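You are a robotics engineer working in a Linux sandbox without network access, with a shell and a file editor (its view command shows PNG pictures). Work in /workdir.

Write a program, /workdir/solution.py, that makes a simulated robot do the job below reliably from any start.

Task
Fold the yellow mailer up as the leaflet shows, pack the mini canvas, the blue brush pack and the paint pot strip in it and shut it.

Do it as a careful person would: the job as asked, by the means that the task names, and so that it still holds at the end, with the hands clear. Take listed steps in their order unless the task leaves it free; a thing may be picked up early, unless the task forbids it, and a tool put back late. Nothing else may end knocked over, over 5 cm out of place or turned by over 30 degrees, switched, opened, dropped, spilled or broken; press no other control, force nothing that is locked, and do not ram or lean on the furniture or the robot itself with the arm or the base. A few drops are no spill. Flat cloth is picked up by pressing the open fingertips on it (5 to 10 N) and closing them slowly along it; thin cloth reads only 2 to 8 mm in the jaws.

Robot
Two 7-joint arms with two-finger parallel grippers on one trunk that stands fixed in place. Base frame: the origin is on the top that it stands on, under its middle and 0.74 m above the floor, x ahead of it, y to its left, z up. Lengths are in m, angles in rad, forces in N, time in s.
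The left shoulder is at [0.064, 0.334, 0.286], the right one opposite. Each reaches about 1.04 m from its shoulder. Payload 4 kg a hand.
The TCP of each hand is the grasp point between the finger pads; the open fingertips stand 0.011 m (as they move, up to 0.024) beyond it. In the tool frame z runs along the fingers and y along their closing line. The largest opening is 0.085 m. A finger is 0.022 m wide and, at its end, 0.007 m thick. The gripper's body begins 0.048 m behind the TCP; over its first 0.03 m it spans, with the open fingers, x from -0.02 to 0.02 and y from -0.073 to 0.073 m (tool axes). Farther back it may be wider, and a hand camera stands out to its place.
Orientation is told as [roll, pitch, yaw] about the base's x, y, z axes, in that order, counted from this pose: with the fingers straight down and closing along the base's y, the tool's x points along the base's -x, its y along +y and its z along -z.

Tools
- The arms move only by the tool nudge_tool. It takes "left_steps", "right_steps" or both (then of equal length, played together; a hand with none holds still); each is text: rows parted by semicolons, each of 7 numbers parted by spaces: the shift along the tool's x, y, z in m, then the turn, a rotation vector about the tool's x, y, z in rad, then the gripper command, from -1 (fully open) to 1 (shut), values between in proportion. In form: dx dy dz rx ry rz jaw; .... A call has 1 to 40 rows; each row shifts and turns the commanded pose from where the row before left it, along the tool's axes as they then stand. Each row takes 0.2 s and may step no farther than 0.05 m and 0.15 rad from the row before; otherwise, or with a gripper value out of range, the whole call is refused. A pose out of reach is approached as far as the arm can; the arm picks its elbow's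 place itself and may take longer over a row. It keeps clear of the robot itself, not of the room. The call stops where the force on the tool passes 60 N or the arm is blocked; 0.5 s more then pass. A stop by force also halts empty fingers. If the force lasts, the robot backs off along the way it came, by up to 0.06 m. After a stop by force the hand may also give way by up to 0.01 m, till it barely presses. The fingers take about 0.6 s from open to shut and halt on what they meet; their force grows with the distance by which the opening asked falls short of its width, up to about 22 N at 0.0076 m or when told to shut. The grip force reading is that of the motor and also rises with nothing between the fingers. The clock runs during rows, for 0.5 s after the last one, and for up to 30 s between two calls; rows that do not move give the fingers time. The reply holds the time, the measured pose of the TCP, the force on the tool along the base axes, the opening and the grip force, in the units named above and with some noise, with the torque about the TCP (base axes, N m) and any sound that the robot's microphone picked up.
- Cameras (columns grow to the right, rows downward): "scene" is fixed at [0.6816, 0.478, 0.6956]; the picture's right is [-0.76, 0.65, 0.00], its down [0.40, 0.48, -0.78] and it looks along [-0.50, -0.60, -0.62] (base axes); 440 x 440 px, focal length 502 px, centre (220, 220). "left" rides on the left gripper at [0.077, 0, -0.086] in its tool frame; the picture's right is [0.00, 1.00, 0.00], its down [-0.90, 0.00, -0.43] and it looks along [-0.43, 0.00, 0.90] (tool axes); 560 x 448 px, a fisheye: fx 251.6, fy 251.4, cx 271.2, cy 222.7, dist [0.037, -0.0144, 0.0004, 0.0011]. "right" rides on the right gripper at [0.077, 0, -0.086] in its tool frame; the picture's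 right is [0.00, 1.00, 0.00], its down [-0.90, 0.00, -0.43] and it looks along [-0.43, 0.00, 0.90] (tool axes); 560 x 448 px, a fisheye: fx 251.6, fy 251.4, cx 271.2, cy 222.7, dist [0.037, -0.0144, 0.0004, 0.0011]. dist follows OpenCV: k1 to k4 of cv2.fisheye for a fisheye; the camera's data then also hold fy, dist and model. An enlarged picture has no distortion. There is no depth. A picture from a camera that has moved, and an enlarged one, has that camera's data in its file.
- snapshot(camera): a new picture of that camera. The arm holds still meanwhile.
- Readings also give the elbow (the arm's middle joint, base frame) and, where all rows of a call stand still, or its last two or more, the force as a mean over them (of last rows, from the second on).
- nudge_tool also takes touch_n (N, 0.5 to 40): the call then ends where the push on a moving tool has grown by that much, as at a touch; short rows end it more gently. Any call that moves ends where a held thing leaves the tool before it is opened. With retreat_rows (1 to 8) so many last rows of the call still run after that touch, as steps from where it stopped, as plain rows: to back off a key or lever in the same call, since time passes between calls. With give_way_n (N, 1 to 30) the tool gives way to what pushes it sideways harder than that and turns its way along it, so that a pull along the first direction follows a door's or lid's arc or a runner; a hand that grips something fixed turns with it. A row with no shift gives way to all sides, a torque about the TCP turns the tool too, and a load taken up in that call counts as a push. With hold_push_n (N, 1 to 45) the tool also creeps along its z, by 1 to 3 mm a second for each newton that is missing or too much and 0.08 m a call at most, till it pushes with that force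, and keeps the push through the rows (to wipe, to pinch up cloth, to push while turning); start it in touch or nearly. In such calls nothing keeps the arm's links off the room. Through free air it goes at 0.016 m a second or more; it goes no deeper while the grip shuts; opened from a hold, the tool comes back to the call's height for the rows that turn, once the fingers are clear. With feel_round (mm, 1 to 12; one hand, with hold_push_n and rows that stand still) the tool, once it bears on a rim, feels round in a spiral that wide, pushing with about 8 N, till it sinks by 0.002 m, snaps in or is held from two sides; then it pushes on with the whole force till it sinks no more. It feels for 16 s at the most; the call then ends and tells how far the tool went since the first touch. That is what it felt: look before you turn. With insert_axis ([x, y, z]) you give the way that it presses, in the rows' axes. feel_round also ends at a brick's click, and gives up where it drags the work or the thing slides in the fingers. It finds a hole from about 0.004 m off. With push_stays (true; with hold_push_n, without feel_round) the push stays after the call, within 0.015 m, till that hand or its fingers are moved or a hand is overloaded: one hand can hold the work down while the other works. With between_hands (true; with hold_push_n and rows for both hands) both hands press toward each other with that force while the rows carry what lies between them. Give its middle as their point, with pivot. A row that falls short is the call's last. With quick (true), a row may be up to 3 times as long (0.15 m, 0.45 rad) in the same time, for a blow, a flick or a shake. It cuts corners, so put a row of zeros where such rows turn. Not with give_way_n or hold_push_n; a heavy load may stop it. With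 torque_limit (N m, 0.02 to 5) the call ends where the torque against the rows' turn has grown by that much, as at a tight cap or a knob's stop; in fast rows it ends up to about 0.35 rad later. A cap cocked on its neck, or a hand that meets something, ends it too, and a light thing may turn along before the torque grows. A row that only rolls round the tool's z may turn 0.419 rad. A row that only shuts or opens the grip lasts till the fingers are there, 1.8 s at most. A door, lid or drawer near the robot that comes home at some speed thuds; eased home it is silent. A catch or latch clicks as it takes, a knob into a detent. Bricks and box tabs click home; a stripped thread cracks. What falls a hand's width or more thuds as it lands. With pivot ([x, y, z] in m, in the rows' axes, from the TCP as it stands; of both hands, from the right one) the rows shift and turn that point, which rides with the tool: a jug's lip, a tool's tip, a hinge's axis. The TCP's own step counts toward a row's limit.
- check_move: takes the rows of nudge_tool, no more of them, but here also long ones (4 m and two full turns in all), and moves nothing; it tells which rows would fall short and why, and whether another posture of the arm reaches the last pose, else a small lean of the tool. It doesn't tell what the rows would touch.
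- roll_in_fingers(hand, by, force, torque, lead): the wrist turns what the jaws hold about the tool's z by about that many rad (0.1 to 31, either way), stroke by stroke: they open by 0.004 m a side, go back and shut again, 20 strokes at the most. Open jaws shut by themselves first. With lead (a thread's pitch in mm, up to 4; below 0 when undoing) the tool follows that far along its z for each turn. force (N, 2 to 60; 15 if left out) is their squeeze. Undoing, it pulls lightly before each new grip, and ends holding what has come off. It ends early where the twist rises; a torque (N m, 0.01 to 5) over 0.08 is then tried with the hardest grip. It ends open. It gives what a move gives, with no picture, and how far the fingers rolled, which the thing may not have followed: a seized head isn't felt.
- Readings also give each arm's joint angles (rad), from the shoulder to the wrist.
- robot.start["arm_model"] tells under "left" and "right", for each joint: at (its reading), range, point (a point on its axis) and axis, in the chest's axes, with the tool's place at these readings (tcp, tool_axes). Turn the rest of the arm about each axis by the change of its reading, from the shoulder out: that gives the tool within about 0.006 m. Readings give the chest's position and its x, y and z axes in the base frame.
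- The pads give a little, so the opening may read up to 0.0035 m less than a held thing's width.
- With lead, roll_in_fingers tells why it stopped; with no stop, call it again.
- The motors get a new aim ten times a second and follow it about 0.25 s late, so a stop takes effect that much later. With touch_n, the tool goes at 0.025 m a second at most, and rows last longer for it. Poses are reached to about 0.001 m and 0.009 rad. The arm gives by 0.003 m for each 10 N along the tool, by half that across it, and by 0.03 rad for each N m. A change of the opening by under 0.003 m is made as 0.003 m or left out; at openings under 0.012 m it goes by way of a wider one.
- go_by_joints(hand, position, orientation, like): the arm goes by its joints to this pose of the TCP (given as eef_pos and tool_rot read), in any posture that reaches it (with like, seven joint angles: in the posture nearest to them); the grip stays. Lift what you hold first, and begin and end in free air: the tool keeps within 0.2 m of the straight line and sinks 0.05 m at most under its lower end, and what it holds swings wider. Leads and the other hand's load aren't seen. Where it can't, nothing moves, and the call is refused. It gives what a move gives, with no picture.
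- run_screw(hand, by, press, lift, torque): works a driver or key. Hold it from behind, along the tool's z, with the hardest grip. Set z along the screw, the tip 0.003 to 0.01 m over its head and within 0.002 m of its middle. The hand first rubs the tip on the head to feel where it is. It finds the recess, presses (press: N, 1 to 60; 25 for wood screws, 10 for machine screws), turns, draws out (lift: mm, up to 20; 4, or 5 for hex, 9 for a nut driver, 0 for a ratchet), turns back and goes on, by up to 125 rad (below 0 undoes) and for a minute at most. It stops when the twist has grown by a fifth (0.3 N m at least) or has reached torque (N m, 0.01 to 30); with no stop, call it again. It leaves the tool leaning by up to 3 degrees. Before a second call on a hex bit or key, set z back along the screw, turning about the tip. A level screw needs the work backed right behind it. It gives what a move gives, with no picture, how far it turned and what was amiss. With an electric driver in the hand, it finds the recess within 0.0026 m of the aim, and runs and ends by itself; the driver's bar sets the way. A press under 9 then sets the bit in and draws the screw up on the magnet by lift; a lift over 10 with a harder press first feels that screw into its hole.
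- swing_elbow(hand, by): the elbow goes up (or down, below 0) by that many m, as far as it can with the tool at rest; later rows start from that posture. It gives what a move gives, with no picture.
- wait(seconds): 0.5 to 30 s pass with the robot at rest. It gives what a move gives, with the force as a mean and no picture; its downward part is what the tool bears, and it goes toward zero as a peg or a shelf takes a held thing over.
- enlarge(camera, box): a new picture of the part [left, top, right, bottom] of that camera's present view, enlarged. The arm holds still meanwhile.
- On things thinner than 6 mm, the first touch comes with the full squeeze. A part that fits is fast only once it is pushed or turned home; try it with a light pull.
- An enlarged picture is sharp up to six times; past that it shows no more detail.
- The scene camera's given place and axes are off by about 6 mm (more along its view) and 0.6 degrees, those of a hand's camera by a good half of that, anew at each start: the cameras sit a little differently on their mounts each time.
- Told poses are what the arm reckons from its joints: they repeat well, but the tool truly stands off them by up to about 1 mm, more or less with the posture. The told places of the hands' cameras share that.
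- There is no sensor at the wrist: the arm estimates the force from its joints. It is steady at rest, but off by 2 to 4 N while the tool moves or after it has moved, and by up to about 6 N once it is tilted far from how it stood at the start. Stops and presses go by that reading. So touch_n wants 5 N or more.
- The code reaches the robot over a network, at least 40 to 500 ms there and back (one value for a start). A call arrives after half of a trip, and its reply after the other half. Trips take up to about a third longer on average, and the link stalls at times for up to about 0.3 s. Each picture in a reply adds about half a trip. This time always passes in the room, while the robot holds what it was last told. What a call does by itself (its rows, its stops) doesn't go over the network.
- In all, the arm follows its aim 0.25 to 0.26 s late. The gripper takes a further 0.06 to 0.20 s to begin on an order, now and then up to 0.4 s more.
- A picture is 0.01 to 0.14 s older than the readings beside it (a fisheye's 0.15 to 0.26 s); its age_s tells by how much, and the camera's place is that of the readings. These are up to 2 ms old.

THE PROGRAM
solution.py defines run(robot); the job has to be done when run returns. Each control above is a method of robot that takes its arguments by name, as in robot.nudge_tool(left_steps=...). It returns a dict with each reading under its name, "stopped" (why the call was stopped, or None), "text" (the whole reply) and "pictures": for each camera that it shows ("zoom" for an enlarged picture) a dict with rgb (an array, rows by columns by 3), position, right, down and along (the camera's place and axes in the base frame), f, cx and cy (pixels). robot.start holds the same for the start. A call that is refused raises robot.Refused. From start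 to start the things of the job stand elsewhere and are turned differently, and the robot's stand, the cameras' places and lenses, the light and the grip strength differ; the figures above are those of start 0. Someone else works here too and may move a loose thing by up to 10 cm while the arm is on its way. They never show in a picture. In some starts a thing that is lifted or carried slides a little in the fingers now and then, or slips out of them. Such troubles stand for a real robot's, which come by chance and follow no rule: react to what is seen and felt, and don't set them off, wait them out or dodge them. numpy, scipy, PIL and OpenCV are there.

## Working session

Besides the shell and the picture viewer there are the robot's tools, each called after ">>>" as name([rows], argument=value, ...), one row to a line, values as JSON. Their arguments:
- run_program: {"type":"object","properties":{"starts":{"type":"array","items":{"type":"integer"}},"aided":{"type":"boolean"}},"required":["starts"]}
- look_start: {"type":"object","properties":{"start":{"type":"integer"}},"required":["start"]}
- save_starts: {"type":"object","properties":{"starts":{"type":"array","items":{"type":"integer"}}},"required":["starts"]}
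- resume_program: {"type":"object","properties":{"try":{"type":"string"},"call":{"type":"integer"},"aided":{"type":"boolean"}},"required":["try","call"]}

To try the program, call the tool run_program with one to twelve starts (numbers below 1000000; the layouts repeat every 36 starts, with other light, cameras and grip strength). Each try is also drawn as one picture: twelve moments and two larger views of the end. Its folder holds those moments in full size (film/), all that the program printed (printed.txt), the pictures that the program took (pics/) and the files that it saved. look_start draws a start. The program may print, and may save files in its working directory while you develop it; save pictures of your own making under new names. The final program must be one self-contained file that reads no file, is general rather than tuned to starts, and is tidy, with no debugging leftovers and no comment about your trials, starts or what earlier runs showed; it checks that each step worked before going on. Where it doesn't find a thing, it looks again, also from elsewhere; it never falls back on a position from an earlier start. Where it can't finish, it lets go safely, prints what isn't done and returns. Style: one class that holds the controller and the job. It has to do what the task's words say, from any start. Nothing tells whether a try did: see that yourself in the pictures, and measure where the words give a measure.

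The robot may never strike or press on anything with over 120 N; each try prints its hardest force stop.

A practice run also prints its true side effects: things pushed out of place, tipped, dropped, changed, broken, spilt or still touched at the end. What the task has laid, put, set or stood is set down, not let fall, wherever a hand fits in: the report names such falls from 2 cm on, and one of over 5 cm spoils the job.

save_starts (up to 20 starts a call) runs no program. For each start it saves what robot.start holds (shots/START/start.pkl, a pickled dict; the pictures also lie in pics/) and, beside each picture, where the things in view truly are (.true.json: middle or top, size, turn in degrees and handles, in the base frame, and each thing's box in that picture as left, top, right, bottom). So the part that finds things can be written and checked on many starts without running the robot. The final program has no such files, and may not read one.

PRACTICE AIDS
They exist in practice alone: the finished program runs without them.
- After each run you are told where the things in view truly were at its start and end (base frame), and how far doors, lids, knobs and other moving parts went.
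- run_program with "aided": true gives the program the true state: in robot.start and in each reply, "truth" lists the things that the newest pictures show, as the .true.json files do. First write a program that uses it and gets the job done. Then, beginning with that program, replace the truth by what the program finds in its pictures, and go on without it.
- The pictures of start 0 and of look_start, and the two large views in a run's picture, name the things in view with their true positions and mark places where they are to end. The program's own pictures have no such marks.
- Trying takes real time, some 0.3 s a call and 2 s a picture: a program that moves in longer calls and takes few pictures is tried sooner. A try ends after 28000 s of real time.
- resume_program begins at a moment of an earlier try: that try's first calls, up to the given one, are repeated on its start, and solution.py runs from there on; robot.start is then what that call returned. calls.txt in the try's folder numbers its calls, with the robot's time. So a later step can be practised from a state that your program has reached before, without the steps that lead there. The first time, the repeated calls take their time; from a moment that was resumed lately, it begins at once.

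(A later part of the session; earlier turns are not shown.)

```bash
cd /workdir; ls; ls dev | head -80; wc -l dev/job.py; sed -n 1,330p dev/job.py
```

```text
dev
pics
runs
shots
solution.py
start0
__pycache__
brush.py
brush2.py
brush3.py
carry.py
cls.py
f.sh
harness.py
job.py
job_044.py
job_045.py
job_047.py
job_057.py
job_v1.py
job_v2.py
jumps.py
kin.py
l.sh
layouts.py
lib0.py
lib1.py
log.sh
map.py
maps.py
mon.sh
mont.py
moved.py
post.py
pre.py
s.sh
see.py
state.py
state_s.py
states
surv.py
t1.py
t10.py
t11.py
t2.py
t3.py
t4.py
t5.py
t6.py
t7.py
t8.py
t9.py
tr.py
v47
v57
v64
v65
vb
vis.py
wrapper.py
z.sh
1280 dev/job.py
"""Folds the yellow mailer, packs the three art things in it and shuts it.

The mailer's frame has its origin under the middle of the floor, y toward the lid and x along the front wall.
A pose is (TCP position, tool axes, opening); a place on the table is (x, y, yaw).
"""
import contextlib
import itertools
import re

import cv2
import numpy as np
from scipy.optimize import least_squares
from scipy.spatial import cKDTree
from scipy.spatial.transform import Rotation

DEG = np.pi / 180
EX, EY, EZ = np.eye(3)
OPEN = 0.085
WRIST = 0.31
REACH = 0.72
FINGER = 0.011
HALF = 0.0015
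LOW = 0.07
HIGH = 0.32
GIVE = 0.0005
CELL = 0.005
HAND = {1: 'left', -1: 'right'}
SIDE = {'left': 1, 'right': -1}
SHOULDER = {'left': np.array([0.064, 0.334, 0.286]), 'right': np.array([0.064, -0.334, 0.286])}
RECTANGLE = np.array([[1, 1], [-1, 1], [-1, -1], [1, -1]])
PILLARS = np.array([[0, 0], [0.062, 0.334], [0.062, -0.334]])
LID_CREASE = np.array([0, 0.0653, 0.0764])
ITEMS = {'mini canvas': (0.080, 0.054, 0.016),
         'blue brush pack': (0.140, 0.034, 0.016),
         'paint pot strip': (0.143, 0.027, 0.018)}
# The table, the card and the brush pack as grounds for an item: colour, and how many mm of it show round the item.
GROUNDS = [((80, 92, 106), 9), ((140, 105, 35), 9), ((40, 55, 85), 1)]
# The way of the fingertip that rolls a side wall: x and z in mm, the hand's lean in degrees, the opening in mm.
ROLL = [(190, 90, 45, 83), (158, 120, 45, 83), (124, 132, 45, 83), (88, 134, 45, 83), (64, 127, 45, 83), (50, 115, 45, 83),
        (38, 93, 32, 82), (36.5, 66, 15, 73), (44, 46.5, 0, 62), (53.4, 34, 0, 52.6), (61.5, 27, 0, 44.5), (68, 25, 0, 38),
        (75, 24, 0, 31), (82, 24, 0, 24), (89, 25, 0, 17), (95, 26, 0, 10), (105, 27, 0, 0)]
# Balls that fill the hand: x and y from the fingertips' middle, height over them, radius.
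HULL = np.array([(0, 0.05, 0.055, 0.024), (0, -0.05, 0.055, 0.024), (0, 0.05, 0.09, 0.026), (0, -0.05, 0.09, 0.026),
                 (0.077, 0, 0.105, 0.032), (0.07, 0, 0.16, 0.04), (-0.035, 0, 0.12, 0.032), (0, 0, 0.15, 0.048),
                 (0, 0, 0.22, 0.048), (0, 0, 0.29, 0.052)])


# ---- geometry ----

def turn(vector):
    return Rotation.from_rotvec(vector).as_matrix()


def wrap(angle):
    return (angle + np.pi) % (2 * np.pi) - np.pi


def first(row):
    return row[0]


def unit(vector):
    return np.asarray(vector, float) / np.linalg.norm(vector)


def tilted(a, b, degrees):
    """The direction a, swung by so many degrees toward b."""
    return np.asarray(a) * np.cos(degrees * DEG) + np.asarray(b) * np.sin(degrees * DEG)


def tool_axes(along, camera):
    z = unit(along)
    x = unit(camera - z * (z @ camera))
    return np.column_stack([x, np.cross(z, x), z])


def tip_reach(width):
    """How far the fingertips stand beyond the TCP at this opening."""
    return np.sqrt(0.0575 ** 2 - (width / 2 - 0.0057) ** 2) - 0.033


def placed(place, points):
    """Points of a thing's own frame in the base frame."""
    return np.asarray(points) @ turn(EZ * place[2]).T + [place[0], place[1], 0]


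def moved(pose, old, new):
    """The pose carried along with a thing that goes from one place to another."""
    return placed([*new[:2], new[2] - old[2]], pose[0] - [*old[:2], 0]), turn(EZ * (new[2] - old[2])) @ pose[1], pose[2]


def raised(pose, height):
    return (np.array([*pose[0][:2], max(height, pose[0][2])]), *pose[1:])


def grid(centre, half, step):
    x, y = (np.arange(-(h // step), h // step + 1) * step for h in np.broadcast_to(half, 2))
    return np.stack(np.meshgrid(centre[0] + x, centre[1] + y, indexing='ij'), -1)


def lifted(cells, height):
    return np.concatenate([cells, np.full((*cells.shape[:-1], 1), height)], -1)


def blank():
    """The mailer's panels, each with its parent, a point of its crease, the crease's axis and points of its rim."""
    def whole(half):
        return half + [(-x, y) for x, y in half[::-1]]

    ear = [(99.8, 67), (159.4, 67), (159.4, 120.5), (133, 134.5), (99.8, 137)]
    inner = [(185.1, -61.5), (258, -58), (260, -34), (258, -15), (258, 15), (260, 34), (258, 58), (185.1, 61.5)]
    wing = [(92, 143), (112, 147), (130, 159), (144.5, 175), (158, 195), (158, 234), (92, 257)]
    panels = {
        'floor': (None, (0, 0), (0, 0), whole([(103.4, -64), (103.4, 64)])),
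        'front': ('floor', (0, -64), (0, -1), whole([(0, -127.5), (8, -130.5), (11, -138.5), (99.8, -138.5), (99.8, -64)])),
        'back': ('floor', (0, 64), (0, 1), whole([(99.8, 64), (99.8, 138.9)])),
        'lid': ('back', (0, 138.9), (0, 1), whole([(92, 138.9), (92, 263.6)])),
        'tuck': ('lid', (0, 263.6), (0, 1), whole([(87.4, 263.6), (87.4, 312), (81.5, 326.5), (67, 332)]))}
    for side in HAND:
        for name, parent, crease, rim in (
                ('front ear', 'front', 99.8, [(x, -y) for x, y in ear]),
                ('back ear', 'back', 99.8, ear),
                ('outer', 'floor', 103.4, [(103.4, -65.5), (178.3, -65.5), (178.3, 65.5), (103.4, 65.5)]),
                ('top', ('outer', side), 178.3, [(178.3, -65.5), (185.1, -65.5), (185.1, 65.5), (178.3, 65.5)]),
                ('inner', ('top', side), 185.1, inner),
                ('wing', 'lid', 92, wing)):
            panels[name, side] = (parent, (side * crease, 0), (side, 0), [(side * x, y) for x, y in rim])
    for name, (parent, crease, out, corners) in panels.items():
        corners = lifted(np.array(corners) / 1000, 0)
        rim = np.vstack([np.linspace(a, b, int(np.linalg.norm(b - a) / 0.007) + 2)
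                         for a, b in zip(corners, np.roll(corners, -1, 0)) if np.any(a != b)])
        panels[name] = (parent, np.array([*crease, 0]) / 1000, np.cross([*out, 0], EZ), rim)
    return panels


PANELS = blank()


def rims(place, angles, eye=EZ):
    """The rim of each panel, on the face that is turned to the eye."""
    frames, result = {None: (turn(EZ * place[2]), np.array([*place[:2], HALF]))}, []
    folds = turn([panel[2] * angles[name] * DEG for name, panel in PANELS.items()])
    for fold, (name, (parent, crease, _, rim)) in zip(folds, PANELS.items()):
        axes, origin = frames[parent]
        axes, origin = frames[name] = axes @ fold, origin + axes @ (crease - fold @ crease)
        result.append(origin + (rim + EZ * np.copysign(HALF, (eye - origin) @ axes[:, 2])) @ axes.T)
    return result


def spots(place, angles, shares):
    """Points spread over the panels, at these shares of the way from their middles to their rims."""
    return np.vstack([rim.mean(0) + share * (rim[::5] - rim.mean(0)) for rim in rims(place, angles) for share in shares])


# ---- pictures ----

def project(picture, points, mount):
    """Where these points show in the picture; mount is the camera's shift and turn from its told pose."""
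    axes = np.column_stack([picture['right'], picture['down'], picture['along']])
    seen = ((points - picture['position']) @ axes - mount[:3]) @ turn(mount[3:])
    off = np.hypot(seen[..., 0], seen[..., 1]) + 1e-9
    angle = np.arctan2(off, seen[..., 2])
    if 'dist' in picture:
        radius = angle * np.polyval([*picture['dist'][::-1], 1], np.minimum(angle, 1.4) ** 2)
    else:
        radius = np.tan(np.minimum(angle, 1.4))
    focal = [picture['f'], picture.get('fy', picture['f'])]
    return seen[..., :2] * (radius / off)[..., None] * focal + [picture['cx'] - 0.5, picture['cy'] - 0.5]


def sample(image, pixels):
    return cv2.remap(image, pixels.astype(np.float32), None, cv2.INTER_LINEAR)


def hues(rgb):
    """Warmth, green tint and brightness, on a scale on which the light only adds a constant."""
    return np.log(rgb + 4) @ np.float32([[1, -0.6, 0], [0, 1.2, 0.8], [-1, -0.6, 0]])


def classify(picture):
    """Adds to a picture how yellow each pixel is, and which pixels show card, the blue table or something pale."""
    rgb = cv2.GaussianBlur(np.asarray(picture['rgb'], np.float32), (0, 0), 0.8)
    warmth, tint, _ = hues(rgb).transpose(2, 0, 1)
    card = (warmth > 0.6) & (tint > 0.27)
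    plain = (abs(tint) < 0.12) & (rgb[..., 2] > 56)
    table = plain & (abs(warmth + 0.2) < 0.35)
    table &= warmth < np.percentile(np.r_[warmth[table], 0], 25) + 0.22
    pale = plain & ~table & (abs(warmth - 0.2) < 0.45) & (rgb[..., 1] > np.median(np.r_[rgb[table][:, 1], 100]))
    return dict(picture, colour=rgb, tone=rgb @ np.float32([0.5, 0.5, -1]),
                card=np.float32(card), table=np.float32(table), pale=np.float32(pale))


def outlines(picture, place, angles, mount):
    parts = rims(place, angles, picture['position'])
    return np.split(project(picture, np.vstack(parts), mount), np.cumsum([len(part) for part in parts[:-1]]))


def filled(shape, polygons):
    mask = np.zeros(shape, np.uint8)
    for polygon in polygons:
        cv2.fillPoly(mask, [np.int32(np.round(polygon * 8))], 1, shift=3)
    return mask


def card_edges(picture, polygons, reach):
    """Seeks card against table across the expected silhouette: at which rim points, their normals, and the edge."""
    points = np.vstack(polygons)
    before, after = (np.vstack([np.roll(polygon, k, 0) for polygon in polygons]) - points for k in (1, -1))
    normals = (before - after)[:, ::-1] * [1, -1]
    normals /= np.linalg.norm(normals, axis=1, keepdims=True) + 1e-9
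    across = points[:, None] + normals[:, None] * np.array([-6, -2.5, 2.5, 6])[:, None]
    covered = sample(filled(picture['tone'].shape, polygons), across).astype(int)
    outer = (abs(covered @ [1, 1, -1, -1]) == 2) & (np.sum(before * after, 1) < -1)
    normals *= (covered[:, 1] - covered[:, 2])[:, None]
    steps = np.arange(-reach - 3, reach + 4)
    lines = points[:, None] + normals[:, None] * steps[:, None]
    card, table = sample(picture['card'], lines), sample(cv2.dilate(picture['table'], np.ones((5, 5))), lines)
    drop = -np.gradient(sample(picture['tone'], lines), axis=1)
    fits = (card[:, :-6] > 0.9) & (card[:, 6:] < 0.1) & (table[:, 6:] > 0.9)
    fits &= drop[:, 3:-3] >= np.maximum(drop[:, 2:-4], drop[:, 4:-2])
    score = fits * drop[:, 3:-3] / (1 + abs(steps[3:-3]) / reach)
    found = np.flatnonzero(outer & (score.max(1) > 4))
    best = score[found].argmax(1) + 3
    a, b, c = (drop[found, best + k] for k in (-1, 0, 1))
    offset = steps[best] + (c - a) / (2 * (2 * b - a - c) + 1e-6)
    return found, normals[found], points[found] + normals[found] * offset[:, None]


def pattern(name, x, y, base):
    """The colours of an item's top and of what it lies on at this height, at these places of its own frame (mm)."""
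    ground, margin = GROUNDS[np.searchsorted([0.001, 0.03], base)]
    rgb = np.zeros((*x.shape, 3), np.float32) + np.float32(ground)
    length, width, _ = np.array(ITEMS[name]) * 500
    top = (abs(x) < length) & (abs(y) < width)
    if name == 'mini canvas':
        rgb[top] = 235, 230, 215
        rgb[np.hypot(abs(x) - 14, (y + 4) / 1.3) < 9] = 235, 205, 105
        rgb[np.hypot(np.minimum(abs(x - 2), abs(abs(x + 1) - 27)), (y - 12) / 1.6) < 4.5] = 115, 120, 85
    elif name == 'blue brush pack':
        rgb[top] = 50, 88, 145
        rgb[(abs(x + 36) < 27) & (abs(y) < 10) | (abs(x - 32) < 31) & (abs(y) < 5)] = 115, 128, 160
    else:
        for k, colour in enumerate(((230, 205, 80), (92, 122, 178), (105, 145, 82), (225, 152, 148), (228, 228, 215))):
            rgb[np.hypot(x - 29 * (k - 2), y) < width] = colour
    return rgb, (abs(x) < length + margin) & (abs(y) < width + margin)


def match(name, view, cells, yaws, base):
    """The best likeness of an item in a view from above, and its place."""
    def soft(rgb):
        return hues(cv2.GaussianBlur(rgb, (0, 0), 0.0025 / step))

    step, best = cells[1, 0, 0] - cells[0, 0, 0], (0, np.zeros(3))
    view, own = soft(view), grid((0, 0), ITEMS[name][0] / 2 + 0.012, step)
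    for yaw in yaws:
        rgb, mask = pattern(name, *(own @ turn(EZ * yaw)[:2, :2] * 1000).transpose(2, 0, 1), base)
        score = cv2.matchTemplate(view, soft(rgb), cv2.TM_CCOEFF_NORMED, mask=np.float32(mask))
        score[~(abs(score) <= 1)] = 0
        row, column = np.unravel_index(score.argmax(), score.shape)
        if score[row, column] > best[0]:
            best = score[row, column], np.r_[cells[row + len(own) // 2, column + len(own) // 2], yaw]
    return best


class Packer:
    def __init__(self, robot):
        self.robot = robot
        self.state = robot.start
        self.aim = {hand: self.pose(hand) for hand in SIDE}
        self.clicks = 0
        self.mounts = {camera: np.zeros(6) for camera in ('left', 'right', 'scene')}
        self.place = np.array([0.25, 0.0, 0.0])
        self.angles = dict.fromkeys(PANELS, 0.0)
        self.slack = {}
        self.items = {}
        self.cells = grid((0.27, 0), (0.45, 0.95), CELL)
        self.free = self.tall = self.zone = np.zeros(self.cells.shape[:2], bool)
        self.stands = np.zeros((0, 2))
        self.wall = 0.56
        self.edge = self.sites = self.dock = None
        self.stack = 0.0

    # ---- arms ----

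    def call(self, name, **arguments):
        reply = getattr(self.robot, name)(**arguments)
        if 'left_eef_pos' in reply:
            self.state = reply
        self.clicks += sum(line.count('click') for line in reply['text'].splitlines() if line.startswith('heard'))
        return reply

    def pose(self, hand):
        axes = Rotation.from_euler('xyz', self.state[hand + '_tool_rot']).as_matrix() @ np.diag([-1., 1, -1])
        return np.array(self.state[hand + '_eef_pos']), axes, min(self.state[hand + '_gripper_width'], OPEN)

    def resync(self, hand):
        self.aim[hand] = self.pose(hand)[:2] + self.aim[hand][2:]

    @staticmethod
    def divide(start, way, step):
        """The way in pieces that are short enough for one row each."""
        poses = [start]
        for q, to, width in way:
            p, axes, _ = poses[-1]
            spin = Rotation.from_matrix(axes.T @ to).as_rotvec()
            n = max(1, int(np.ceil(max(np.linalg.norm(q - p) / step, np.linalg.norm(spin) / 0.14))))
            poses += [(p + (q - p) * k / n, axes @ turn(spin * k / n), width) for k in range(1, n + 1)]
        return poses[1:]

    @staticmethod
    def rows(poses):
        return ';'.join('%.6f %.6f %.6f %.6f %.6f %.6f %.3f' % (
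            *(axes.T @ (q - p)), *Rotation.from_matrix(axes.T @ to).as_rotvec(), 1 - 2 * width / OPEN)
            for (p, axes, _), (q, to, width) in zip(poses, poses[1:]))

    def move(self, hand, way, step=0.045, **options):
        """Takes the hand through these poses, or with touch_n up to a touch; tells whether it touched."""
        way = self.divide(self.aim[hand], way, step)
        while way:
            part, way = way[:40], way[40:]
            reply = self.call('nudge_tool', **{hand + '_steps': self.rows([self.aim[hand]] + part)}, **options)
            self.aim[hand], stop = part[-1], reply['stopped']
            if not stop and 'out of reach' not in reply['text']:
                continue
            self.resync(hand)
            if not stop:
                if np.linalg.norm(self.aim[hand][0] - part[-1][0]) > 0.008:
                    raise RuntimeError('the %s hand fell short' % hand)
                way = self.divide(self.aim[hand], way, 0.045)
            elif 'left the tool' in stop:
```

```bash
cd /workdir; sed -n 330,760p dev/job.py
```

```text
            elif 'left the tool' in stop:
                row = re.search(r'row (\d+)', stop)
                way = self.divide(self.aim[hand], part[int(row.group(1)) - 1 if row else -1:] + way, 0.045)
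            elif 'touch_n' in options:
                return True
            else:
                raise RuntimeError('the %s hand was %s' % (hand, stop))
        return False

    def shift(self, hand, by, **options):
        p, axes, width = self.aim[hand]
        return self.move(hand, [(p + by, axes, width)], **options)

    def grip(self, hand, width):
        self.move(hand, [(*self.aim[hand][:2], width)])

    @staticmethod
    def polar(hand, pose):
        """The wrist's distance and bearing from the shoulder, the height, the hand's yaw from that bearing, its lean."""
        p, axes, _ = pose
        wrist = p - WRIST * axes[:, 2] - SHOULDER[hand]
        bearing = np.arctan2(wrist[1], wrist[0])
        lean = np.cross(-EZ, axes[:, 2])
        lean *= np.arccos(np.clip(-axes[2, 2], -1, 1)) / (np.linalg.norm(lean) + 1e-12)
        x = turn(-lean) @ axes[:, 0]
        return np.array([np.hypot(*wrist[:2]), bearing, p[2], wrap(np.arctan2(x[1], x[0]) - bearing), *lean[:2]])

    def swing(self, hand, start, end, bulge=0.0):
        """A way that takes the wrist round its shoulder and never turns it through its stop.

        It keeps well short of the wall, and does not come down beside a thing that stands on the table.
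        """
        a, b = self.polar(hand, start), self.polar(hand, end)
        wound = -SIDE[hand] * self.state[hand + '_joint angles'][6]
        a[3] = wound + wrap(a[3] - wound)
        n = int(max(abs(bulge) / 0.015, *np.abs(b - a) / [0.04, 0.08, 0.04, 0.12, 0.12, 0.12])) + 1
        way = []
        for share in np.arange(1, n) / n:
            radius, bearing, height, yaw, *lean = a + share * (b - a)
            radius = np.clip(radius + bulge * np.sin(share * np.pi), min(radius, 0.28), max(radius, 0.66))
            axes = turn([*lean, 0]) @ tool_axes(-EZ, tilted(EX, EY, (yaw + bearing) / DEG))
            p = SHOULDER[hand] + radius * tilted(EX, EY, bearing / DEG) + WRIST * axes[:, 2]
            p[0] = min(p[0], 0.5, self.wall - 0.145)
            room = np.linalg.norm(self.stands - p[:2], axis=1).min(initial=1)
            p[2] = np.clip(HIGH + 0.1 - room, height, max(a[2], b[2]))
            way.append((p, axes, end[2]))
        return self.divide(start, way + [end], 0.045)

    def rise(self, hand, height):
        """Takes the hand straight up to this height, or as high as the arm reaches there."""
        p, axes, _ = self.aim[hand]
        wrist = p - WRIST * axes[:, 2] - SHOULDER[hand]
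        height = min(height, p[2] - wrist[2] + np.sqrt(max(0, REACH ** 2 - wrist[:2] @ wrist[:2])))
        if self.pose(hand)[0][2] < height - 0.003:
            self.move(hand, [raised(self.aim[hand], height)])
        self.resync(hand)

    def descent(self, hand, pose, over):
        """The way across at the height `over` and down to the pose, slowly at the end."""
        way = self.swing(hand, self.aim[hand], raised(pose, over))
        if pose[0][2] < over:
            way += [raised(pose, min(pose[0][2] + gap, over)) for gap in (0.03, 0.02, 0.01, 0)]
        return way

    def travel(self, hand, pose, over):
        self.rise(hand, over)
        self.move(hand, self.descent(hand, pose, over))

    def reaches(self, hand, way):
        way = [self.aim[hand]] + way[::-(len(way) // 20 + 1)][::-1]
        return 'every row is in reach' in self.call('check_move', **{hand + '_steps': self.rows(way)})['text']

    def raise_elbow(self, hand):
        """Brings the elbow back over the line from the shoulder to the wrist where it has drifted off."""
        bearing = self.polar(hand, self.aim[hand])[1]
        if abs((self.state[hand + '_elbow'] - SHOULDER[hand]) @ tilted(EY, -EX, bearing / DEG)) > 0.06:
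            self.call('swing_elbow', hand=hand, by=0.3)

    def unwind(self, hand):
        """Gives the arm its plain posture again; for an upright hand in free air."""
        self.raise_elbow(hand)
        if abs(self.state[hand + '_joint angles'][2]) > 0.4:
            _, bearing, _, yaw, *_ = self.polar(hand, self.aim[hand])
            with contextlib.suppress(self.robot.Refused):
                self.call('go_by_joints', hand=hand, position=self.state[hand + '_eef_pos'],
                          orientation=self.state[hand + '_tool_rot'],
                          like=[-SIDE[hand] * bearing, 0.2, 0, 1.55, 0, 1.4, -SIDE[hand] * yaw])
            self.resync(hand)

    def hover(self, hand, x, y, height=HIGH, yaw=0):
        """Brings the open hand upright over this point, its camera on the side given by yaw."""
        pose = np.array([x, y, height]), tool_axes(-EZ, tilted(EX, EY, yaw)), OPEN
        if np.linalg.norm(self.aim[hand][0] - pose[0]) + np.linalg.norm(self.aim[hand][1] - pose[1]) > 0.03:
            self.travel(hand, pose, height)
            self.unwind(hand)

    def park(self, hand):
        self.hover(hand, 0.35, SIDE[hand] * 0.52)

    def withdraw(self, hand):
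        """Takes the hand up and aside, to where its camera still sees the mailer."""
        self.hover(hand, 0.38, self.place[1] + SIDE[hand] * 0.3)

    def both(self, leave):
        """Parks or withdraws both hands, first the one that is farther over on the other's side."""
        for hand in sorted(SIDE, key=lambda hand: SIDE[hand] * self.aim[hand][0][1]):
            leave(hand)

    def press(self, hand, force):
        """Presses straight down and keeps pressing till the hand is moved again."""
        self.call('nudge_tool', **{hand + '_steps': self.rows([self.aim[hand]] * 9)},
                  hold_push_n=force, push_stays=True, insert_axis=list(-self.aim[hand][1][2]))
        p, axes, width = self.aim[hand]
        self.aim[hand] = np.r_[p[:2], self.pose(hand)[0][2] - force * GIVE], axes, width

    def at(self, tips, along, camera, width=0.0):
        """The pose with the middle of the fingertips at this point; all in the mailer's frame."""
        axes = turn(EZ * self.place[2]) @ tool_axes(along, np.asarray(camera, float))
        return placed(self.place, tips) - tip_reach(width) * axes[:, 2], axes, width

    def approach(self, hand, pose, over=0.20):
        """Goes above a pose on the mailer, looks again and comes down to it."""
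        before = self.place
        self.travel(hand, raised(pose, over), over)
        self.raise_elbow(hand)
        self.locate()
        self.travel(hand, moved(pose, before, self.place), over)

    # ---- seeing the mailer ----

    def snapshot(self, camera):
        if camera != 'scene':
            return classify(dict(self.call('snapshot', camera=camera)['pictures'][camera], camera=camera))
        whole = self.robot.start['pictures']['scene']
        pixels = project(whole, spots(self.place, self.angles, [1.8]), self.mounts[camera])
        corners = np.clip([pixels.min(0) - 10, pixels.max(0) + 10], 0, whole['rgb'].shape[1::-1])
        reply = self.call('enlarge', camera=camera, box=[int(value) for value in corners.flat])
        return classify(dict(reply['pictures']['zoom'], camera=camera))

    def shown(self, pictures, layer, points):
        return np.array([sample(picture[layer], project(picture, points, self.mounts[picture['camera']]))
                         for picture in pictures])

    def search(self, pictures, half, yaws):
        """Puts the model where it covers the most card and the least table."""
        for step in (0.03, 0.01):
            own, centres = spots(np.zeros(3), self.angles, [0.8]), grid(self.place, half, step).reshape(-1, 2)
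            scores = []
            for yaw in self.place[2] + yaws:
                points = placed([0, 0, yaw], own) + lifted(centres, 0)[:, None]
                scores.append((self.shown(pictures, 'card', points) - self.shown(pictures, 'table', points)).sum((0, 2)))
            k, centre = np.unravel_index(np.argmax(scores), np.shape(scores))
            self.place = np.r_[centres[centre], wrap(self.place[2] + yaws[k])]
            half, yaws = 0.035, np.arange(-9, 10, 3) * DEG

    def fit(self, pictures, cameras=()):
        """Moves the model, and these cameras, till its silhouette lies on the edges in the pictures."""
        scale = np.r_[0.03, 0.03, 0.15, list(self.slack.values()), np.tile([0.004] * 3 + [0.007] * 3, len(cameras))]

        def model(change):
            shift, folds, mounts = np.split(change * scale, [3, 3 + len(self.slack)])
            return (self.place + shift,
                    {**self.angles, **{name: self.angles[name] + by for name, by in zip(self.slack, folds)}},
                    {**self.mounts, **{name: self.mounts[name] + by for name, by in zip(cameras, mounts.reshape(-1, 6))}})

        def polygons(change):
            place, angles, mounts = model(change)
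            return [outlines(picture, place, angles, mounts[picture['camera']]) for picture in pictures]

        def residuals(change):
            miss = np.concatenate([np.sum((np.vstack(shape)[found] - edge) * normals, 1)
                                   for shape, (found, normals, edge) in zip(polygons(change), edges)])
            return np.r_[miss / np.sqrt(1 + (4 * miss / reach) ** 2) / 2, change]

        change = np.zeros(len(scale))
        for reach in (40, 32, 16, 8, 4) if cameras else (16, 8, 4):
            edges = [card_edges(picture, shape, reach) for picture, shape in zip(pictures, polygons(change))]
            change = least_squares(residuals, change, max_nfev=6, x_scale='jac').x
        self.place, self.angles, self.mounts = model(change)
        return sum(len(found) for found, _, _ in edges)

    def mismatch(self, pictures, angles):
        """How many pixels show card outside the model's silhouette or table inside it."""
        total = 0
        for picture in pictures:
            inside = filled(picture['tone'].shape, outlines(picture, self.place, angles, self.mounts[picture['camera']]))
            total += np.where(inside, picture['table'], picture['card']).sum()
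        return total

    def locate(self, loose=True):
        pictures = [self.snapshot(camera) for camera in self.mounts]
        points = spots(self.place, self.angles, [0.8])[None]
        if loose and self.shown(pictures, 'table', points).sum() > 0.15 * self.shown(pictures, 'card', points).sum():
            self.search(pictures, 0.13, np.arange(-48, 49, 12) * DEG)
        if self.fit(pictures) < 25 and loose:
            raise RuntimeError('the mailer is not in sight')
        return pictures

    def expect(self, angles, slack=5):
        self.angles = {**self.angles, **angles}
        self.slack.update(dict.fromkeys(angles, slack))

    def measure(self, name, expected):
        """The angle at which this panel is seen; the expected one where the pictures allow it."""
        self.expect({name: expected})
        pictures = self.locate(loose=False)
        trials = np.r_[self.angles[name], np.arange(0, 121, 10)]
        costs = np.array([self.mismatch(pictures, {**self.angles, name: angle}) for angle in trials])
        if costs[0] > costs.min() + np.clip(0.08 * np.ptp(costs), 100, 300):
            self.expect({name: trials[costs.argmin()]})
            self.fit(pictures)
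        return self.angles[name]

    # ---- seeing the table and the items ----

    def find(self, name, picture, centre, half, base=0.0):
        """How surely and where an item is seen within `half` of the centre, lying at this height; 1 is sure enough."""
        def seek(cells, yaws):
            points = lifted(cells, base + ITEMS[name][2])
            view = self.shown([picture], 'colour', points)[0]
            if faint:
                card, table = (self.shown([picture], layer, points)[0] > 0 for layer in ('card', 'table'))
                view[card] = np.median(view[table], 0) if table.any() else 0
            return match(name, view, cells, yaws, base)

        faint = name == 'blue brush pack' and not base  # blue on blue, which card in the view would outshine
        likeness, place = seek(grid(centre, np.add(half, 0.085), CELL), np.arange(0, 360, 10) * DEG)
        if likeness < 0.4:
            return 0, place
        likeness, place = seek(grid(place, ITEMS[name][0] / 2 + 0.022, 0.0015), place[2] + np.arange(-9, 10, 1.5) * DEG)
        return likeness / (0.58 if faint else 0.7), place

    def views(self, stations):
        pictures = []
        for side, hand in HAND.items():
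            for x, y, yaw in stations:
                self.hover(hand, x, side * y, yaw=side * yaw)
                pictures.append(self.snapshot(hand))
            self.park(hand)
        return pictures

    def find_item(self, name, pictures):
        """Looks for an item on the table or the flat card: round its last place if it has one, else everywhere."""
        def region(picture):
            return (self.items[name], 0.12) if name in self.items else ((0.25, picture['position'][1]), 0.35)

        sure, place = max((self.find(name, picture, *region(picture), base)
                           for picture in pictures for base in (0, 2 * HALF)), key=first)
        if sure > 1:
            self.items[name] = place

    def pixels(self, points):
        return ((points[:, :2] - self.cells[0, 0]) / CELL)[:, ::-1]

    def footprint(self, polygons, margin=0.0):
        mask = filled(self.free.shape, [self.pixels(polygon) for polygon in polygons])
        return cv2.distanceTransform(1 - mask, cv2.DIST_L2, 5) * CELL <= margin

    @staticmethod
    def corners(name, place):
        return placed(place, lifted(RECTANGLE * ITEMS[name][:2] / 2, 0))

    def map_table(self, pictures):
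        """Notes where the table is bare, where tall things stand on it, where it ends and whether a wall is there."""
        points = lifted(self.cells, 0)
        table, card, pale = (self.shown(pictures, layer, points).max(0) > 0.5 for layer in ('table', 'card', 'pale'))
        covered = self.footprint(rims(self.place, self.angles) + [self.corners(*item) for item in self.items.items()], 0.025)
        self.free = cv2.morphologyEx(np.uint8(table | covered), cv2.MORPH_CLOSE, np.ones((3, 3))) > 0
        middle, floor = abs(self.cells[0, :, 1]) < 0.4, ~(table | card | pale | covered)
        ahead = (self.cells[:, 0, 0] > 0.3) & (table[:, middle].sum(1) <= floor[:, middle].sum(1) + 3)
        self.edge = self.cells[np.argmax(ahead) if ahead.any() else -1, 0, 0] - CELL / 2
        self.free &= self.cells[..., 0] < self.edge
        other = (card | pale) & ~self.free & ~table & ~covered
        self.tall = cv2.morphologyEx(np.uint8(other), cv2.MORPH_OPEN, np.ones((9, 9))) > 0
        self.stands = self.cells[self.tall & (self.cells[..., 0] > 0.2) & (self.cells[..., 0] < self.edge - 0.03)]
        behind = abs(self.cells[:, 0, 0] - self.edge - 0.015) < 0.01
        self.wall = self.edge + 0.007 if self.tall[behind][:, middle].mean() > 0.4 else np.inf

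    def survey(self):
        for hand in SIDE:
            self.rise(hand, HIGH)
        self.both(self.park)
        pictures = self.views([(0.35, 0.52, 0), (0.36, 0.17, 0), (0.30, -0.04, -90), (0.27, -0.04, -160)])
        self.search(pictures[1::2], (0.2, 0.45), np.arange(0, 360, 12) * DEG)
        if self.fit(pictures + [self.snapshot('scene')], list(self.mounts)) < 300:
            raise RuntimeError('the flat mailer was not found')
        self.account(pictures[:2] + pictures[4:6])
        self.map_table(pictures)

    # ---- folding ----

    def hold_floor(self, hand, x, y, camera, width=OPEN, force=20):
        self.approach(hand, self.at([x, y, 0.008], -EZ, camera, width))
        self.press(hand, force)

    def pinch(self, hand, pose):
        """Shuts the jaws at this pose; tells whether there is card between them."""
        self.move(hand, [pose] * 4)
        return self.pose(hand)[2] > 0.0015

    def crease(self, hand, name, action, least, expected=90):
        """Works a crease till it is seen to have taken."""
        for _ in range(4):
            try:
                action()
                guess = expected
            except RuntimeError as trouble:
                print('Trying the fold again: %s.' % trouble)
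                guess = self.angles[name]
                self.grip(hand, max(self.aim[hand][2], 0.02))
            self.rise(hand, 0.20)
            if self.measure(name, guess) >= least:
                return
        raise RuntimeError('the fold %s does not stay' % (name,))

    def flap_pose(self, hinge, out, length, angle, lean, sway=0, overlap=None, preload=None):
        """The shut fingers against a flap that has risen by this angle from the table."""
        if overlap is None:
            overlap = np.interp(angle, [25, 70], [0.003, 0.012])
        if preload is None:
            preload = np.interp(angle, [10, 60], [0.004, 0])
        flap, along, face = tilted(out, EZ, angle), tilted(-EZ, -out, lean), tilted(-out, EZ, lean)
        edge = hinge + flap * length + HALF * tilted(-EZ, out, angle)
        tips = edge + overlap * (along if angle + lean < 90 else -flap) + (preload - FINGER) * face
        return self.at(tips + EZ * 0.007 * abs(np.sin(sway * DEG)), tilted(along, EY, sway), -face)

    def lift_edge(self, hand, hinge, out, length, start, sway=0, extra=0.0):
        """Feels for the edge of a flap, pushes a fingertip against it and raises it by friction.

        The push goes deeper by `extra` where the arm is stretched out and gives more.
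        """
        self.approach(hand, self.flap_pose(hinge, out, length, start, 0, sway, -0.008, -0.008))
        self.move(hand, [self.flap_pose(hinge, out, length, start, 0, sway, preload=-0.008),
                         self.flap_pose(hinge, out, length, start, 0, sway)], step=0.004)
        nominal = self.flap_pose(hinge, out, length, start, 0, sway, preload=0)
        felt = (self.pose(hand)[0] - nominal[0]) @ turn(EZ * self.place[2]) @ out
        hinge = hinge + out * (np.clip(felt, -0.004, 0.002) - extra)
        self.move(hand, [self.flap_pose(hinge, out, length, a, 0, sway) for a in (start, 10, 20, 30, 40) if a >= start], step=0.007)

    def overbend(self, hand, arc, seconds):
        self.move(hand, arc)
        self.call('wait', seconds=seconds)
        self.move(hand, arc[-2::-1][:7])

    def fold_front_wall(self):
        hinge, length, start = np.array([-0.022, -0.064, HALF]), 0.0745, self.angles['front']
        self.lift_edge('right', hinge, -EY, length, start, extra=0.0035)
        self.overbend('right', [self.flap_pose(hinge, -EY, length, a, np.interp(a, [50, 90, 140], [0, 12, 35]))
                                for a in (*range(50, 141, 10), 153) if a > start], 8)
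        self.expect({('front ear', side): -12 for side in HAND})

    def fold_front_ear(self, side):
        """Takes the ear between the jaws from above and turns it about its crease."""
        hand, start = HAND[side], self.angles['front ear', side]

        def on_ear(angle, width):
            lean = 90 - self.angles['front']
            up, ear = tilted(EZ, -EY, lean), tilted(side * EX, tilted(EY, EZ, lean), angle)
            return self.at([side * 0.0998, -0.064, HALF] + 0.046 * up + 0.044 * ear, -up, -ear, width)

        self.approach(hand, on_ear(start, 0.05))
        if not self.pinch(hand, on_ear(start, 0)):
            raise RuntimeError('the ear is not in the jaws')
        self.move(hand, [on_ear(start, 0.0045)] * 3)
        self.overbend(hand, [on_ear(a, 0.0045) for a in (*range(10, 151, 10), 158) if a > start], 5)
        self.move(hand, [on_ear(90, 0.025)] * 2)

    def fold_back_ear(self, side, hand, sway):
        hinge, length, start = np.array([side * 0.0998, 0.095, HALF]), 0.0591, self.angles['back ear', side]
        self.lift_edge(hand, hinge, side * EX, length, start, sway)
        self.overbend(hand, [self.flap_pose(hinge, side * EX, length, a, np.interp(a, [50, 110], [0, 30]), sway)
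                             for a in range(50, 161, 10) if a > start], 1)
        self.move(hand, [self.flap_pose(hinge, side * EX, length, 75, 10, sway)])

    def bend_side(self, side):
        """Lifts the side's free edge, gets under it and carries the whole side round the outer wall's crease."""
        hand, out = HAND[side], side * EX

        def under(angle, radius=0.118):
            lean = np.interp(angle, [22, 25, 70], [25, 30, 45])
            corner = 0.1034 * out + radius * tilted(out, EZ, angle)
            return self.at(corner + FINGER * tilted(out, -EZ, lean), tilted(-EZ, -out, lean), out)

        self.lift_edge(hand, np.array([side * 0.182, 0, HALF]), out, 0.076, 0)
        arc = [under(angle) for angle in np.linspace(25, 101, 12)]
        self.move(hand, [under(22, 0.126)] + arc, step=0.014)
        self.call('wait', seconds=2)
        self.move(hand, arc[-2::-1] + [under(25, 0.135)])
        self.expect({('top', side): 3, ('inner', side): 12}, 8)

    def raise_back_wall(self):
        """Pulls the wall up by the corner of its ear, which turns in the pinch, and keeps hold of it."""
        def on_ear(angle, width=0.0):
            along = tilted(-EZ, EY, angle / 6)
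            corner = [0.0998, 0.064, HALF] + turn(EX * angle * DEG) @ [0, 0.052, 0.052]
            return self.at(corner + 0.006 * along, along, -EY, width)

        def pull(start, end, lag, drag):
            """The mailer is dragged along a little and the wall lags behind; tells whether the wall stands."""
            self.move('left', [on_ear(angle) for angle in np.arange(end, start, -2)[::-1]])
            self.place = self.place + turn(EZ * self.place[2]) @ [0, -drag, -6 * drag]
            self.expect({'back': end - lag}, 4)
            self.locate(loose=False)
            p, _, width = self.pose('left')
            return width > 0.0015 and p[2] < on_ear(84)[0][2] and self.angles['back'] > 80

        self.expect({'lid': 0, 'tuck': 0, ('wing', 1): 0, ('wing', -1): 0}, 2)
        for _ in range(3):
            start = self.angles['back']
            self.approach('left', on_ear(start, 0.04))
            if self.pinch('left', on_ear(start)) and (pull(start, 72, 13, 0.0065) or pull(72, 93, 6, 0) or pull(85, 95, 7, 0)):
                return
            self.grip('left', 0.04)
            self.rise('left', 0.20)
            self.measure('back', start)
        raise RuntimeError('the back wall did not come up')

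    def roll_side(self, side):
        """One fingertip takes the inner wall over the ears and down, while the other comes to back the outer wall."""
        hand, out = HAND[side], side * EX

        def jaws(x, z, lean, width):
            tips = x * out + z * EZ + width / 2 * tilted(out, -EZ, lean)
            return self.at(tips / 1000, tilted(-EZ, -out, lean), -EY, width / 1000)

        self.approach(hand, jaws(240, 88, 45, 83), 0.24)
        self.move(hand, [jaws(*knot) for knot in ROLL], step=0.012)
        for width in (0, 0.016):
            self.grip(hand, width)

    def lock_side(self, side):
```

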